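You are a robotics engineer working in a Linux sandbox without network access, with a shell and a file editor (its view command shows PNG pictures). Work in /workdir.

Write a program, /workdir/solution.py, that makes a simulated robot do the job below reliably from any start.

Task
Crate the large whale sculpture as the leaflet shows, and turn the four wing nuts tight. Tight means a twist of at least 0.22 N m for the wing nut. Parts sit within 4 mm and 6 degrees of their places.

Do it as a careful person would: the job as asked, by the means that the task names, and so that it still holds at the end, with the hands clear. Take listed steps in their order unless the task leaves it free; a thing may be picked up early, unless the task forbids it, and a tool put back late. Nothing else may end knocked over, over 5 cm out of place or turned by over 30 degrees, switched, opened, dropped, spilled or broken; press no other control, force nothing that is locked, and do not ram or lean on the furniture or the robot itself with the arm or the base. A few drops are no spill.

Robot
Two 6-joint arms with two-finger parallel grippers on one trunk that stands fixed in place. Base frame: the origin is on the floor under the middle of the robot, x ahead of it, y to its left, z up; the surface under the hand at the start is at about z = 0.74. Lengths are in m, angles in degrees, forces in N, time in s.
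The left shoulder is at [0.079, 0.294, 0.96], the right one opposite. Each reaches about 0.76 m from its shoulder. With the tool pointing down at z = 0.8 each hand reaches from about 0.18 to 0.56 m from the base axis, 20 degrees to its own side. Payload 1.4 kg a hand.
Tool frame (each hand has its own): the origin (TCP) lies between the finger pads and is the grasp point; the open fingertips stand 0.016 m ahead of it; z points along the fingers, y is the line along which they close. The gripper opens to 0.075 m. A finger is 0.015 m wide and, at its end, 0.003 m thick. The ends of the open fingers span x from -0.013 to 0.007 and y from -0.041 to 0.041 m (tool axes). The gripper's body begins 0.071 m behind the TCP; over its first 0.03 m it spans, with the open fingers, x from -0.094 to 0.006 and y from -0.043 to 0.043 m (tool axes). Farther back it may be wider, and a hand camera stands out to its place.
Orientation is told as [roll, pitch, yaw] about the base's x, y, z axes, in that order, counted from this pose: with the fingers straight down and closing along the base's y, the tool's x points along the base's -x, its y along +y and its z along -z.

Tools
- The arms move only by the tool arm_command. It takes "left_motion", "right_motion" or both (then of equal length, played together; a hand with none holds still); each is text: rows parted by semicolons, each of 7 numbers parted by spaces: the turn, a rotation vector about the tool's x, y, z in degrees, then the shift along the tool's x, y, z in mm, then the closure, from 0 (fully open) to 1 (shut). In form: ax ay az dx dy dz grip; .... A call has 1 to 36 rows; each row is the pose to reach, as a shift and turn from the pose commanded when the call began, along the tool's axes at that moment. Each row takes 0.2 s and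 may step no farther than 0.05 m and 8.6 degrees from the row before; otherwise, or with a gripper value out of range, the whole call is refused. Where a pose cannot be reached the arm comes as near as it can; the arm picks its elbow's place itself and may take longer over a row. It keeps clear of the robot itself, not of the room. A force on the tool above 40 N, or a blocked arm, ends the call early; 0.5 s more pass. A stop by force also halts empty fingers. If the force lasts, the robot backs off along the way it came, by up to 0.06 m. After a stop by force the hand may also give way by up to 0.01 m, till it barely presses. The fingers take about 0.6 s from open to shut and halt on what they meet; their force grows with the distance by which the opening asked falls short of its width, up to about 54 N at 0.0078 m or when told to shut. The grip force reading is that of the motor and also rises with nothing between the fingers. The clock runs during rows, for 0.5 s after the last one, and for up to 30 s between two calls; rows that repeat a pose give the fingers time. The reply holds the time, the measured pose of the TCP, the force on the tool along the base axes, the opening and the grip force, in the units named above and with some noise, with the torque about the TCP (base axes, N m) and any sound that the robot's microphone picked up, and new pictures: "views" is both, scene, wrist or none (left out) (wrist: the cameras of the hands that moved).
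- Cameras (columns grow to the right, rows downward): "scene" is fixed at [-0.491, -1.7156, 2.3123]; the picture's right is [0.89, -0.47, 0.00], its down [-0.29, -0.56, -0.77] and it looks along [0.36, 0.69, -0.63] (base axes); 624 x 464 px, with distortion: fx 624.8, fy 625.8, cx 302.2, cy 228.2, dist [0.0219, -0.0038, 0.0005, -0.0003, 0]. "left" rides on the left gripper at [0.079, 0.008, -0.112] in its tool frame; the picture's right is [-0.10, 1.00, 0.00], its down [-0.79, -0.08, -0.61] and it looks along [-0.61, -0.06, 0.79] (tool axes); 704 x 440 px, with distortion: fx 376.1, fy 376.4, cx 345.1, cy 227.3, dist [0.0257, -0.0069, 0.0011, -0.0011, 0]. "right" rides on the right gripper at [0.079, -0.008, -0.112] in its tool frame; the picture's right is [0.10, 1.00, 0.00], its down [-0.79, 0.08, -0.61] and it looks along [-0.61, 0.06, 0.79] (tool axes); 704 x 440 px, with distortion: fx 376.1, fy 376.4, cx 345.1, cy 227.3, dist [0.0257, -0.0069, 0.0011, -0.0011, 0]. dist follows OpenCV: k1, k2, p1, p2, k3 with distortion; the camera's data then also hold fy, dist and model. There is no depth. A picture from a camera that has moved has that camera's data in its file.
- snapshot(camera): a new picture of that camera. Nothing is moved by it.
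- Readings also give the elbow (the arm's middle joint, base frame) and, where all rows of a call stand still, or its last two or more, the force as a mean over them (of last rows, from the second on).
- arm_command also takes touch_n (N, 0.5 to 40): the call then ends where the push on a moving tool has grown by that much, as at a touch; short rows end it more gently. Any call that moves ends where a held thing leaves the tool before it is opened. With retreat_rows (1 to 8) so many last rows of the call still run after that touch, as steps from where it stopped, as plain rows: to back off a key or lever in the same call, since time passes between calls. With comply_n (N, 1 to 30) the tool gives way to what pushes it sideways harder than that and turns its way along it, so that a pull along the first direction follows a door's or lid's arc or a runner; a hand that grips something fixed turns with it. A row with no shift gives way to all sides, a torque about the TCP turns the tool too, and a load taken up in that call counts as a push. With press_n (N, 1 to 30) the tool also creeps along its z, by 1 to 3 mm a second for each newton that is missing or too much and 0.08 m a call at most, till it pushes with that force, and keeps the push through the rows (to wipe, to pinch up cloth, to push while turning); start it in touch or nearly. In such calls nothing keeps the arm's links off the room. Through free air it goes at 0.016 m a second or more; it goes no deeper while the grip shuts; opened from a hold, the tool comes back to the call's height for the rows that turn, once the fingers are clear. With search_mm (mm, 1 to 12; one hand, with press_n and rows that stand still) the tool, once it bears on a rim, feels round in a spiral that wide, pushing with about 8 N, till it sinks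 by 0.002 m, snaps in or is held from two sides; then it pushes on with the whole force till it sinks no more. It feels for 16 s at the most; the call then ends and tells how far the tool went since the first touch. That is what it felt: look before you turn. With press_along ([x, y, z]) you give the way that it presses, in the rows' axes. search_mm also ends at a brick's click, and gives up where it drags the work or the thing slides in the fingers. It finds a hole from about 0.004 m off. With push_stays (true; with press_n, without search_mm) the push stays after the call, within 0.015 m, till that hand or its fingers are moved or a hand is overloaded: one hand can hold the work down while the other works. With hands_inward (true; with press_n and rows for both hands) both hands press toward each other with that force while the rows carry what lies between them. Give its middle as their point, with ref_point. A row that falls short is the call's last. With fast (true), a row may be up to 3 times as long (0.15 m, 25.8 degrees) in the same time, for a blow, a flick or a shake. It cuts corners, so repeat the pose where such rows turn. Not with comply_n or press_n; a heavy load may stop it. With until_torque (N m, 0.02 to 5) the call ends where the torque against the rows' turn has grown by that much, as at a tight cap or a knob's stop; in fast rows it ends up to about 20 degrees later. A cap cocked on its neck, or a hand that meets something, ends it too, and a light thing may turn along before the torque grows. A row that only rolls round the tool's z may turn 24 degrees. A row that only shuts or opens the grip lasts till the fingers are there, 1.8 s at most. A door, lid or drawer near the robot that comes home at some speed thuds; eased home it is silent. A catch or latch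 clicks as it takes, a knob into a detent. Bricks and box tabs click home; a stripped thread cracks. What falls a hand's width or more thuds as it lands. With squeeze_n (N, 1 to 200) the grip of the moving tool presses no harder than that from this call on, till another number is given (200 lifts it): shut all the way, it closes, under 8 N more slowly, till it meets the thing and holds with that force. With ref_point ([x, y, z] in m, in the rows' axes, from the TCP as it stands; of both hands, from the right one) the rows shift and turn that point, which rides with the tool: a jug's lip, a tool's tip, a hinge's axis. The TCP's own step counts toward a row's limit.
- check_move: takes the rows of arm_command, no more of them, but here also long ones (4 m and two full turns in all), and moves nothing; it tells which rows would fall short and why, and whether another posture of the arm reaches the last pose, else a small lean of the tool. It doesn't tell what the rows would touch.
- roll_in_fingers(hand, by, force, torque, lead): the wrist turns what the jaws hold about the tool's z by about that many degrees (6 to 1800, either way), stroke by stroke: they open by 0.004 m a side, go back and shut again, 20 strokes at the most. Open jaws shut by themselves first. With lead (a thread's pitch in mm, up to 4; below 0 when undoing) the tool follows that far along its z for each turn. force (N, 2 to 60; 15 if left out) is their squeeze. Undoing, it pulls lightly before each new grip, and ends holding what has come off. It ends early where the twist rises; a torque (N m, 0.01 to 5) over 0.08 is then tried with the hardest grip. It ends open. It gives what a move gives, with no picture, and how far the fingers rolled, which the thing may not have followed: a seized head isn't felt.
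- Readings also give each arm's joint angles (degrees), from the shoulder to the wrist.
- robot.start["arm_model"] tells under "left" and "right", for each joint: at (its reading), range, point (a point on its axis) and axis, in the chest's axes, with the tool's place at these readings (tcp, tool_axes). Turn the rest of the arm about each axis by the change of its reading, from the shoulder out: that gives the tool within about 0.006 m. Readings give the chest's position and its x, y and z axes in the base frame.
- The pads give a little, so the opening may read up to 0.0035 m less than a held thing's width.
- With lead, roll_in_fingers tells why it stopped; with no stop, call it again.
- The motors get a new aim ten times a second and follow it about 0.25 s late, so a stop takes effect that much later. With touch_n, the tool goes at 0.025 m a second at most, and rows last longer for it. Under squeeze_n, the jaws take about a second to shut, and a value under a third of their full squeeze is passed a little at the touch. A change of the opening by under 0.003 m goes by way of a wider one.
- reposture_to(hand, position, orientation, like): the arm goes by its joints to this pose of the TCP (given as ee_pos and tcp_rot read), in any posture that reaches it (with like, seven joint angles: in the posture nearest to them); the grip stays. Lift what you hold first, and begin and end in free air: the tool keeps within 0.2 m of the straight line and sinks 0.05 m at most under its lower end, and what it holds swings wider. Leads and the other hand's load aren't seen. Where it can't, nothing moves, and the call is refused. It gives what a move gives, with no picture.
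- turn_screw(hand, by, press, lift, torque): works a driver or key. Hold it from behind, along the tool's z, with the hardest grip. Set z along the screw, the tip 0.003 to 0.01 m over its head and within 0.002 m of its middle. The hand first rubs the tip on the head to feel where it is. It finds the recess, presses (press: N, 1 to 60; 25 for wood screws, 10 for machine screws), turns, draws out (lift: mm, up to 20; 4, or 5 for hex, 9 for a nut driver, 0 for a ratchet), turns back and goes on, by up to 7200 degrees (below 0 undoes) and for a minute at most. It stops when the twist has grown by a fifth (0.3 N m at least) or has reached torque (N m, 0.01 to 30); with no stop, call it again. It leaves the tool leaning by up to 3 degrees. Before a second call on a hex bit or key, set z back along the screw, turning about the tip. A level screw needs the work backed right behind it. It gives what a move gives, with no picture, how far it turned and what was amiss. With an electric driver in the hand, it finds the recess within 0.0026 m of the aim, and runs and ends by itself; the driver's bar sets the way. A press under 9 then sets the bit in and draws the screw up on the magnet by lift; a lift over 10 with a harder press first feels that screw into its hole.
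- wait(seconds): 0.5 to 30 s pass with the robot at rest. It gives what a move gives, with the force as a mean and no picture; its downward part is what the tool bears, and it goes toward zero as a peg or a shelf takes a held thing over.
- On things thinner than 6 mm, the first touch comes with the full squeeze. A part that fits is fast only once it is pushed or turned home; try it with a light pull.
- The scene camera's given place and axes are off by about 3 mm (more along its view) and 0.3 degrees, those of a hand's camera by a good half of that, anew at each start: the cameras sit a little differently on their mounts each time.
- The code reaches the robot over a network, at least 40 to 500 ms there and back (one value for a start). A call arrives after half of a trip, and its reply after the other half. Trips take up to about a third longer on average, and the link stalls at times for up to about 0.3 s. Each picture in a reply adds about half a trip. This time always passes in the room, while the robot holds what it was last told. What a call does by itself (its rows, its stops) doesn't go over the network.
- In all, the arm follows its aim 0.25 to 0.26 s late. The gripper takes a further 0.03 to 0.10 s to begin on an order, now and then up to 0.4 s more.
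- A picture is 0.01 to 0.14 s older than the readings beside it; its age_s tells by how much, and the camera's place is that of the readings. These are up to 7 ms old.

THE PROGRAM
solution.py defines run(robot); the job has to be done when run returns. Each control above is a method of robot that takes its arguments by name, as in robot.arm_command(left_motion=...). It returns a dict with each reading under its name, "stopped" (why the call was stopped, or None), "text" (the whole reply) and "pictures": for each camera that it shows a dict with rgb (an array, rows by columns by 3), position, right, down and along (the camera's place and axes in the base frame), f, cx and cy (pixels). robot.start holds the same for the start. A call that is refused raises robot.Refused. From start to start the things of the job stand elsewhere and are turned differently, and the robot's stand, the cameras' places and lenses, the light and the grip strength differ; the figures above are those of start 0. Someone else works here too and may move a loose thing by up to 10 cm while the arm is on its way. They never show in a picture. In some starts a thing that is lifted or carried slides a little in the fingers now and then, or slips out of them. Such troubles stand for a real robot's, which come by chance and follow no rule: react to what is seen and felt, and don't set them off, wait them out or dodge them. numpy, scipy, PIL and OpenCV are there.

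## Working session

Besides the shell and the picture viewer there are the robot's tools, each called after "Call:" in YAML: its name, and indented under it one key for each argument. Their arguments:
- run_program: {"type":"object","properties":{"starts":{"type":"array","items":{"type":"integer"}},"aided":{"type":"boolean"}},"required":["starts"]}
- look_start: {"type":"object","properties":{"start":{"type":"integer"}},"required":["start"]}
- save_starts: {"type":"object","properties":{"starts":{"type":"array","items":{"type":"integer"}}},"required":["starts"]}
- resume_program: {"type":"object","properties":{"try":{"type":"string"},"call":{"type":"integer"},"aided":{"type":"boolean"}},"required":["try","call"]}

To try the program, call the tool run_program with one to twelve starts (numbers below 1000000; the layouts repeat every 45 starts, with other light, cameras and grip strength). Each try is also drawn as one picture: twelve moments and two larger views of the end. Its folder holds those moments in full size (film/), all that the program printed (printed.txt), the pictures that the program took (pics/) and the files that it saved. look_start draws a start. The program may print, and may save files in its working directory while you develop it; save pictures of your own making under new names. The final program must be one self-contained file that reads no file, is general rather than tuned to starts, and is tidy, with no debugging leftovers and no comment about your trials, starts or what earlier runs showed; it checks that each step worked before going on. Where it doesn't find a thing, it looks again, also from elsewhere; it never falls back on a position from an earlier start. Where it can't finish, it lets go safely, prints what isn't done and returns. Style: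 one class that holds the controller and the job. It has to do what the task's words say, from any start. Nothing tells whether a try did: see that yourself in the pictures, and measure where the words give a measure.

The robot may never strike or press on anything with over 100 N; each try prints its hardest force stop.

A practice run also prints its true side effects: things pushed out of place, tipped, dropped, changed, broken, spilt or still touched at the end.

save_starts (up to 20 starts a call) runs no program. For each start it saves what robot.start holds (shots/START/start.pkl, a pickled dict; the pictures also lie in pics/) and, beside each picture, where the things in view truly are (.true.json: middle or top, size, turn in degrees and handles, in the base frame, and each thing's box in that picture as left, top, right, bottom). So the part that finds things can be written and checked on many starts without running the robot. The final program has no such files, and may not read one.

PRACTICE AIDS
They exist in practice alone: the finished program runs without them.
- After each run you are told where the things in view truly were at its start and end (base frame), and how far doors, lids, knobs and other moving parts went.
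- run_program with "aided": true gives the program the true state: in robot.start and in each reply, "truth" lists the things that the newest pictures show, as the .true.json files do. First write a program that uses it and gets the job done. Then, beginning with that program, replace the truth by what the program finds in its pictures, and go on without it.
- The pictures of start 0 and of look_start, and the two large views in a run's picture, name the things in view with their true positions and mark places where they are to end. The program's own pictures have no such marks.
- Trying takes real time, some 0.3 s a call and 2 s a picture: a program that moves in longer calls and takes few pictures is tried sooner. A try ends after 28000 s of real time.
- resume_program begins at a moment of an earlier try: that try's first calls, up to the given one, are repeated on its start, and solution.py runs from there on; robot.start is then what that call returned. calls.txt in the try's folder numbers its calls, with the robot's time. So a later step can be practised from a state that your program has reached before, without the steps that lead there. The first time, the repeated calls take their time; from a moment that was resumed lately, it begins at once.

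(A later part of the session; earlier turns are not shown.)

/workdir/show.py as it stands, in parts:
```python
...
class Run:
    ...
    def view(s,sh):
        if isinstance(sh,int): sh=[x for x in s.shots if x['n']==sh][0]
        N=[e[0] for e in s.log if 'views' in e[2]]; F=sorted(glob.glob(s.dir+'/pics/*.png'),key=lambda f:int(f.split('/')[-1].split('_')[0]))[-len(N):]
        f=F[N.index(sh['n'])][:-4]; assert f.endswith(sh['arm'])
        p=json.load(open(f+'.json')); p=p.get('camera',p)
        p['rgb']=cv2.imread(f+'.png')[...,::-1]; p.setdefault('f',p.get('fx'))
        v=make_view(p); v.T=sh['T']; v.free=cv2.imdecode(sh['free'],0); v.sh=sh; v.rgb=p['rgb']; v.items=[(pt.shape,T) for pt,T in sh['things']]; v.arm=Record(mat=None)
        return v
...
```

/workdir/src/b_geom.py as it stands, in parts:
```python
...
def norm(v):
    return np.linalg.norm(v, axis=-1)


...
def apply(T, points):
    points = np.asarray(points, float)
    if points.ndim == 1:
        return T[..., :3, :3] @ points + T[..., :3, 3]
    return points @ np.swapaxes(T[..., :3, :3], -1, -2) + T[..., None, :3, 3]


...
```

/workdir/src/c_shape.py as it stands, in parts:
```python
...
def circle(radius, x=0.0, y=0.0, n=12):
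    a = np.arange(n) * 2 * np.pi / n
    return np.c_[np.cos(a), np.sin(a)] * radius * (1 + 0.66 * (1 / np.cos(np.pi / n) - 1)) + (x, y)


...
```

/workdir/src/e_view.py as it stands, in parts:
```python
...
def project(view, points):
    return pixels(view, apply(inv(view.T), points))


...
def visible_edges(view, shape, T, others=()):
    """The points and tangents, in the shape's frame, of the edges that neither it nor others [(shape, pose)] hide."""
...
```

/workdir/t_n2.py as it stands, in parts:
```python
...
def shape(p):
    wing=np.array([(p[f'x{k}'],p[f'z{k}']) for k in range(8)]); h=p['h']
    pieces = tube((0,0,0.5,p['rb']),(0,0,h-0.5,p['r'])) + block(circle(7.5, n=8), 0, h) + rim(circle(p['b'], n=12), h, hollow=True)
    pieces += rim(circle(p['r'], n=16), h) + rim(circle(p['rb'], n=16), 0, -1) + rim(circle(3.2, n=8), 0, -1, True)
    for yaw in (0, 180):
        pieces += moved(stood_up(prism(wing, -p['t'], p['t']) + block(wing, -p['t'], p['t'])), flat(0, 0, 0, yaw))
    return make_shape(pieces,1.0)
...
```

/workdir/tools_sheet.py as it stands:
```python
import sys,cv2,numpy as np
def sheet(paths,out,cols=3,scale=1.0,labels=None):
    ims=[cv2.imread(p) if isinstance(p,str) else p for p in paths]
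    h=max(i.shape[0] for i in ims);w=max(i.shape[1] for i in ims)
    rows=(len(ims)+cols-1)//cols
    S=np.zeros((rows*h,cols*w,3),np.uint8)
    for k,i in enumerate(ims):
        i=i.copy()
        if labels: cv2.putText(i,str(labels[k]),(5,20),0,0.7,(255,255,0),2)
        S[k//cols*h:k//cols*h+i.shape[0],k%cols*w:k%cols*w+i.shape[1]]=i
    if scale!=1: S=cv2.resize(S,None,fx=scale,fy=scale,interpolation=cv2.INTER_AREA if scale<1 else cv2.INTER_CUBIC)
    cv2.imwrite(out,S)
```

```bash
cd /workdir; for s in 46 47 52 59 56; do echo "== $s"; grep -v 'track.*base ok' runs/031_start$s/trace.txt | cut -c1-170 | awk '/left \[/{n=NR} {a[NR]=$0} END{for(i=n-14;i<=n+3;i++)print a[i]}'; done
```

```text
== 46
[84 177]   track right cradle ok share 0.77 seen 70 sur 2 [-0.03  0.01 -0.38  0.01 -0.2   0.03]
[84 177] peck [ 0.5 -1.5  0.4] [ 0.5 -2.2  1.4] F [-0. -0.  7.] w 15.4
[85 180] peck [-0.9 -0.3  0.3] [-0.9 -0.3  0.4] F [-2. -2.  7.] w 15.3
[86 182] peck [ 0.6  0.8 -0. ] [0.6 0.7 0.4] F [-2. -1.  6.] w 15.3
[89 186]   track left cradle ok share 0.88 seen 59 sur 0 [-0.25  0.01 -0.02  0.02 -0.07 -0.03]
[89 186]   track right cradle ok share 0.81 seen 70 sur 1 [0.21 0.1  0.04 0.12 0.07 0.03]
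[89 186] peck [1.  1.6 0.2] [1.  1.9 0.7] F [-1. -0.  7.] w 15.3
[92 191]   track left cradle ok share 0.70 seen 59 sur 0 [-0.02  0.03 -0.32  0.01  0.02 -0.05]
[92 191]   track right cradle ok share 0.71 seen 69 sur 1 [-0.19  0.02  0.25  0.02  0.86 -0.04]
[92 191] peck [ 0.2  0.7 -3.9] [ 0.1  0.3 -4.6] F [-0.  0.  4.] w 15.3
[93 193] bottom [0.7 0.7 1.1] [ 0.  -0.5 -0.1] F [1. 1. 1.] w 15.3
[97 198]   track left cradle ok share 0.71 seen 93 sur 1 [-0.09  0.35 -0.01  1.35  0.06 -1.55]
[97 198]   track right cradle ok share 0.62 seen 108 sur 1 [-0.14  0.62 -0.01  0.34  0.23  1.47]
[97 198]   search cradle False [ 0.22  0.88 -0.43  2.3   0.43  0.54]
[97 198] left [0.5 1.1 0.2] [ 2.3 -0.1  0.4] F [ 2.  1. -0.] w 23.1
[102 208] detect cradle 0.0s
[102 208] detect cradle 0.1s
[106 214] detect cradle 0.1s
== 47
[43 92]   track right cradle ok share 0.79 seen 42 sur 4 [-0.44  0.02  0.63 -0.15  0.42  0.05]
[46 96]   track left cradle ok share 0.65 seen 60 sur 2 [-0.13  0.27 -0.27  0.25  0.17  0.34]
[46 96]   track right cradle ok share 0.84 seen 45 sur 4 [-0.17 -0.23  0.29  0.   -0.1  -0.39]
[46 96]   track left cradle ok share 0.86 seen 61 sur 0 [ 0.09  0.28 -1.33  0.14 -1.59  0.22]
[46 96]   track right cradle NO share 0.60 seen 45 sur 2 [0. 0. 0. 0. 0. 0.]
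[46 96]   search cradle False [ 0.2   0.48 -1.37 -0.02 -1.57  0.72]
[46 96] peck [-0.3 -0.3  2.1] [-0.3  0.6  3.4] F [-0. -0.  1.] w 15.3
[49 101]   track left cradle ok share 0.77 seen 61 sur 2 [ 0.93  0.29  0.31  0.13 -0.21  0.16]
[49 101]   track right cradle ok share 0.75 seen 43 sur 7 [-0.33 -0.05  1.02 -0.13  1.48  0.21]
[49 101] peck [-0.3  0.2 -2.8] [-0.3  0.7 -4.2] F [0. 1. 3.] w 15.3
[50 103] bottom [0.3 1.2 1.2] [ 0.4 -0.2  0.2] F [ 2.  1. -2.] w 15.3
[54 108]   track left cradle ok share 0.62 seen 84 sur 0 [-0.06  0.39 -0.39  0.16 -0.28  0.38]
[54 108]   track right cradle ok share 0.91 seen 95 sur 1 [-0.29 -0.42  0.58 -0.13  0.22 -0.48]
[54 108]   search cradle False [-0.4  -1.08 -0.07 -0.51  0.54 -0.77]
[54 108] left [-0.2 -0.   0.9] [-0.   0.4 -0.6] F [ 2.  0. -1.] w 23.1
[59 120] detect cradle 0.0s
[59 120] detect cradle 0.1s
[63 124] detect cradle 0.1s
== 52
[37 79]   track right cradle ok share 0.72 seen 105 sur 3 [-0.39  1.61  0.57  2.6   0.2  -0.17]
[41 88]   track left cradle ok share 0.95 seen 28 sur 2 [ 0.07 -2.94 -0.93 -3.71 -0.32  0.29]
[41 88]   track right cradle ok share 0.83 seen 105 sur 4 [ 0.3   0.62  0.38  1.84 -0.03  0.15]
[44 91]   track left cradle ok share 0.89 seen 27 sur 1 [ 0.02 -0.36 -0.07 -0.49 -0.02  0.04]
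[44 91]   track right cradle ok share 0.83 seen 106 sur 3 [-0.02  0.39  0.06 -0.53  0.22 -0.23]
[44 91] peck [ 3.7  3.4 12.5] [ 3.7  3.3 13.5] F [-2. -1.  0.] w 57.2
[47 96]   track left cradle ok share 0.92 seen 27 sur 0 [ 0.03 -0.29 -0.09 -0.23 -0.04  0.14]
[47 96]   track right cradle ok share 0.62 seen 104 sur 5 [-0.01  0.3   0.28  2.32  0.    0.07]
[47 96]   track left cradle ok share 0.65 seen 31 sur 0 [ 0.01 -0.01 -0.58  0.15 -0.    0.06]
[47 96]   track right cradle ok share 0.87 seen 65 sur 0 [-0.1   0.72  0.47  1.27  0.03 -0.11]
[47 96]   search cradle False [ 0.16  0.92  1.21 19.46 -0.55 -0.17]
[47 96] peck [-0.3 -1.8 -2.6] [-0.3 -1.6 -2.6] F [-1. -1.  3.] w 57.2
[48 98] bottom [-0.4 -0.1  3.5] [-0.3  0.2 -0.1] F [1. 0. 1.] w 57.2
[53 104]   search cradle False [0. 0. 0. 0. 0. 0.]
[53 104] left [-0.5  0.3  3.4] [-0.3  0.1 -0.1] F [ 1.  1. -1.] w 65.2
[58 114] detect cradle 0.0s
[58 114] detect cradle 0.1s
[62 119] detect cradle 0.1s
== 59
[54 122] peck [0.7 2.1 0.4] [0.7 2.1 0.6] F [-0. -0.  7.] w 15.5
[57 126]   track left cradle ok share 0.90 seen 45 sur 1 [-0.35  0.06 -0.65  0.06  0.37  0.06]
[57 126]   track right cradle ok share 0.93 seen 39 sur 4 [ 0.61  0.01  0.43  0.2  -0.52 -0.15]
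[57 126] peck [1.4 2.  0.2] [1.4 2.2 0.7] F [1. 1. 7.] w 15.5
[60 131]   track left cradle ok share 0.61 seen 43 sur 1 [-0.39  0.07 -0.35  0.17  0.43  0.13]
[60 131]   track right cradle ok share 0.83 seen 39 sur 1 [ 0.23 -0.05  0.45  0.02 -0.4  -0.03]
[60 131]   track left cradle NO share 0.59 seen 44 sur 0 [0. 0. 0. 0. 0. 0.]
[60 131]   track right cradle ok share 0.79 seen 38 sur 0 [-0.69 -0.05  0.46  0.02  0.16 -0.09]
[60 131]   search cradle False [-0.86  0.2   0.55  0.27  0.24 -0.26]
[60 131] peck [-1.1  0.6 -3.7] [-1.1  0.4 -3.8] F [-1. -1.  4.] w 15.5
[61 133] bottom [0.1 0.3 2.3] [ 0.2 -0.   0. ] F [-3. -1.  0.] w 15.5
[65 138]   track left cradle ok share 0.65 seen 69 sur 1 [ 0.28  0.63 -1.24  0.2  -0.52  0.68]
[65 138]   track right cradle ok share 0.91 seen 101 sur 2 [-0.12 -0.56  1.08 -0.09  0.51 -0.66]
[65 138]   search cradle False [-1.27  0.22 -0.64  0.28  1.31 -0.2 ]
[65 138] left [-0.3 -0.   1.1] [0.2 1.  0. ] F [ 1. -0. -1.] w 23.5
[70 147] detect cradle 0.0s
[70 147] detect cradle 0.0s
[74 155] detect cradle 0.1s
== 56
[124 279]   track right whale ok share 0.71 seen 101 sur 1 [-1.1   0.17  0.05  0.01 -0.53 -0.08]
[124 279]   track left whale NO share 0.59 seen 141 sur 2 [0. 0. 0. 0. 0. 0.]
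[124 279]   track right whale ok share 0.71 seen 101 sur 0 [-0.07  0.28  0.09  0.27 -0.13 -0.12]
[124 279]   track left whale NO share 0.49 seen 145 sur 1 [0. 0. 0. 0. 0. 0.]
[124 279]   search whale False [-0.09  0.08 -0.05 -0.   -0.03 -0.1 ]
[127 285]   track right whale ok share 0.73 seen 106 sur 0 [-0.19  0.13 -0.18 -0.21 -0.18 -0.27]
[127 285]   track left whale NO share 0.53 seen 146 sur 1 [0. 0. 0. 0. 0. 0.]
[127 285]   track right whale ok share 0.77 seen 107 sur 0 [-0.57  0.2  -0.37 -0.15 -0.19 -0.37]
[127 285]   track left whale NO share 0.44 seen 146 sur 1 [0. 0. 0. 0. 0. 0.]
[127 285]   search whale False [-0.15 -0.01 -0.34 -0.35  0.06 -0.1 ]
[128 288] bottom [-0.  -1.1  4.4] [-0.3 -0.2 -0. ] F [-1.  0.  0.] w 42.5
[132 294]   track right whale ok share 0.82 seen 120 sur 1 [-1.15  0.44 -0.95 -0.73 -0.5  -1.38]
[132 294]   track left whale ok share 0.61 seen 146 sur 3 [ 0.07 -0.1   0.64  0.74 -0.19  0.09]
[132 294]   search whale False [-3.63  0.19 -3.16  1.86 -3.09 -1.1 ]
[132 294] left [-1.4  1.1 -0.4] [ 2.1 -3.8 -1.1] F [ 2. -3. -0.] w 51.9
[137 304] detect whale 0.0s
[141 313] detect whale 0.1s
[145 319] detect whale 0.1s
```

```bash
cd /workdir && cat dev.py && cat > zoom.py <<'EOF'
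# zoom.py part run:n run:n ... [raw] [size=..]  crops round the held / named part
from show import *
part=sys.argv[1]; ims=[]; names=[]; runs={}
opt=dict(a.split('=') for a in sys.argv[2:] if '=' in a); S=int(opt.get('size',320)); cols=int(opt.get('cols',4))
for a in sys.argv[2:]:
    if ':' not in a: continue
    r,ns=a.split(':'); r=r if '_' in r else sorted(glob.glob('/workdir/runs/*_start'+r))[-1].split('/')[-1]
    R=runs.setdefault(r,None) or Run(r); runs[r]=R
    for n in ns.split(','):
        v=R.view(int(n)); C=[(p,T) for p,T in v.sh['things'] if p.name.startswith(part)]
        tools=[e[4] for e in R.log if e[0]==int(n)][0]
        mid=lambda c:apply(c[1],c[0].shape.middle)
        p,T=min(C,key=lambda c:min(norm(mid(c)-t[:3,3]) for t in tools))
        uv=project(v,apply(T,np.vstack(p.shape.corners))); c=(uv.min(0)+uv.max(0))/2; h=max((uv.max(0)-uv.min(0)).max()*float(opt.get('pad',0.7)),30)
        A=np.array([[S/2/h,0,S/2-c[0]*S/2/h],[0,S/2/h,S/2-c[1]*S/2/h]])
        im=cv2.warpAffine(np.ascontiguousarray(v.rgb[...,::-1]),A,(S,S),flags=cv2.INTER_CUBIC)
        if 'gain' in opt: im=(255*(im/255.)**0.6).astype(np.uint8)
        if 'both' in sys.argv: ims.append(im.copy()); names.append(r[-2:]+':'+n)
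        if 'raw' not in sys.argv:
            for sh,P in v.items:
                pts,_=visible_edges(v,sh,P,[o for o in v.items if o[1] is not P])
                for q in project(v,apply(P,pts))@A[:,:2].T+A[:,2] if len(pts) else []: cv2.circle(im,tuple((q*16).astype(int)),14,(0,255,0) if P is T else (255,0,255),-1,cv2.LINE_AA,4)
        ims.append(im); names.append(r[-2:]+':'+n)
sheet(ims,'/workdir/tmp/a.png',cols,1,names)
EOF
python zoom.py cradle 46:96,97 47:53,54 52:46,47,52,53 59:64,65 both gain=1 cols=4 size=300
```

```text
import glob,pickle,sys,time,json,os
os.environ.setdefault('OMP_NUM_THREADS','1');os.environ.setdefault('OPENBLAS_NUM_THREADS','1')
_src=''.join(open(_f).read() for _f in sorted(glob.glob('/workdir/src/*.py')))
import linecache; linecache.cache['all.py']=(len(_src),None,_src.splitlines(True),'all.py')
exec(compile(_src,'all.py','exec'))
from tools_sheet import sheet
np.set_printoptions(precision=4,suppress=True,linewidth=170)
U6=np.repeat([MM,DEG],3)
def start(i): return pickle.load(open(f'/workdir/shots/{i}/start.pkl','rb'))
def pics(run,tags=None):
    out=[]
    for k,(tag,o,cmd) in enumerate(pickle.load(open(f'/workdir/runs/{run}/log.pkl','rb'))):
        if tags is None or tag in tags:
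            for c,p in o['pictures'].items(): out.append((k,tag,c,p,o))
    return out
def draw(v,items,s=1,crop=None,flip=True,rgb=None,colours=None,mask=False):
    """items: [(shape,T)]"""
    im=np.clip(v.smooth,0,255).astype(np.uint8) if rgb is None else rgb
    im=np.ascontiguousarray(im[...,::-1])
    if mask: im[v.free==0]=im[v.free==0]//2+np.array([60,0,0],np.uint8)
    im=cv2.resize(im,None,fx=s,fy=s,interpolation=cv2.INTER_CUBIC)
    for k,(shape,T) in enumerate(items):
        p,t=visible_edges(v,shape,T,items[:k]+items[k+1:])
        if len(p)==0: continue
        for u in (project(v,apply(T,p))+0.5)*s-0.5:
            cv2.circle(im,(int(round(u[0]*8)),int(round(u[1]*8))),5 if s<2 else 9,colours[k] if colours else (255,0,255),-1,cv2.LINE_AA,3)
    if crop is not None: im=im[max(0,int(crop[1]*s)):int(crop[3]*s),max(0,int(crop[0]*s)):int(crop[2]*s)]
    return np.ascontiguousarray(im[::-1,::-1] if flip else im)
def ortho(views,origin,du,dv,nu,nv,res,grid=10):
    U,V=np.meshgrid(np.arange(nu/res)*res,np.arange(nv/res)*res)
    X=(np.array(origin)+U[...,None]*np.array(du)+V[...,None]*np.array(dv))*MM
    L=[]
    for v in views:
        uv=project(v,X).astype(np.float32)
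        im=cv2.remap(v.smooth,uv,None,cv2.INTER_CUBIC); m=cv2.remap(v.free,uv,None,cv2.INTER_NEAREST)
        im[m==0]=np.nan; L.append(im)
    import warnings; warnings.simplefilter('ignore')
    im=np.clip(np.nan_to_num(np.nanmedian(L,0)),0,255)[...,::-1].astype(np.uint8).copy()
    a0=np.dot(origin,du);b0=np.dot(origin,dv)
    for a in np.arange(np.ceil(a0/grid)*grid,a0+nu,grid):
        x=int(round((a-a0)/res)); cv2.line(im,(x,0),(x,8),(255,255,0)); 
        if a%(2*grid)==0 or grid/res>40: cv2.putText(im,'%d'%(a*np.sum(du)),(x-10,20),0,0.35,(255,255,0))
    for b in np.arange(np.ceil(b0/grid)*grid,b0+nv,grid):
        y=int(round((b-b0)/res)); cv2.line(im,(0,y),(8,y),(255,255,0)); cv2.putText(im,'%d'%(b*np.sum(dv)),(10,y+4),0,0.35,(255,255,0))
    return im
def rough_mask(v,h):
    P=np.array([(243,160),(232,162),(15,365),(15,440),(650,440),(630,360),(455,178),(440,178),(432,230),(432,345),(235,345),(252,220)])
    if h=='left': P=P*[-1,1]+[686,0]
    m=np.zeros_like(v.free); cv2.fillPoly(m,[P.astype(np.int32)],1); 
    P2=np.array([(232,162),(190,205),(75,290),(15,365),(235,345)]);P3=np.array([(455,178),(490,220),(590,295),(630,360),(432,345)])
    for Q in(P2,P3): cv2.fillPoly(m,[(Q*[-1,1]+[686,0] if h=='left' else Q).astype(np.int32)],1)
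    v.free&=1-cv2.dilate(m,np.ones((13,13),np.uint8))
```

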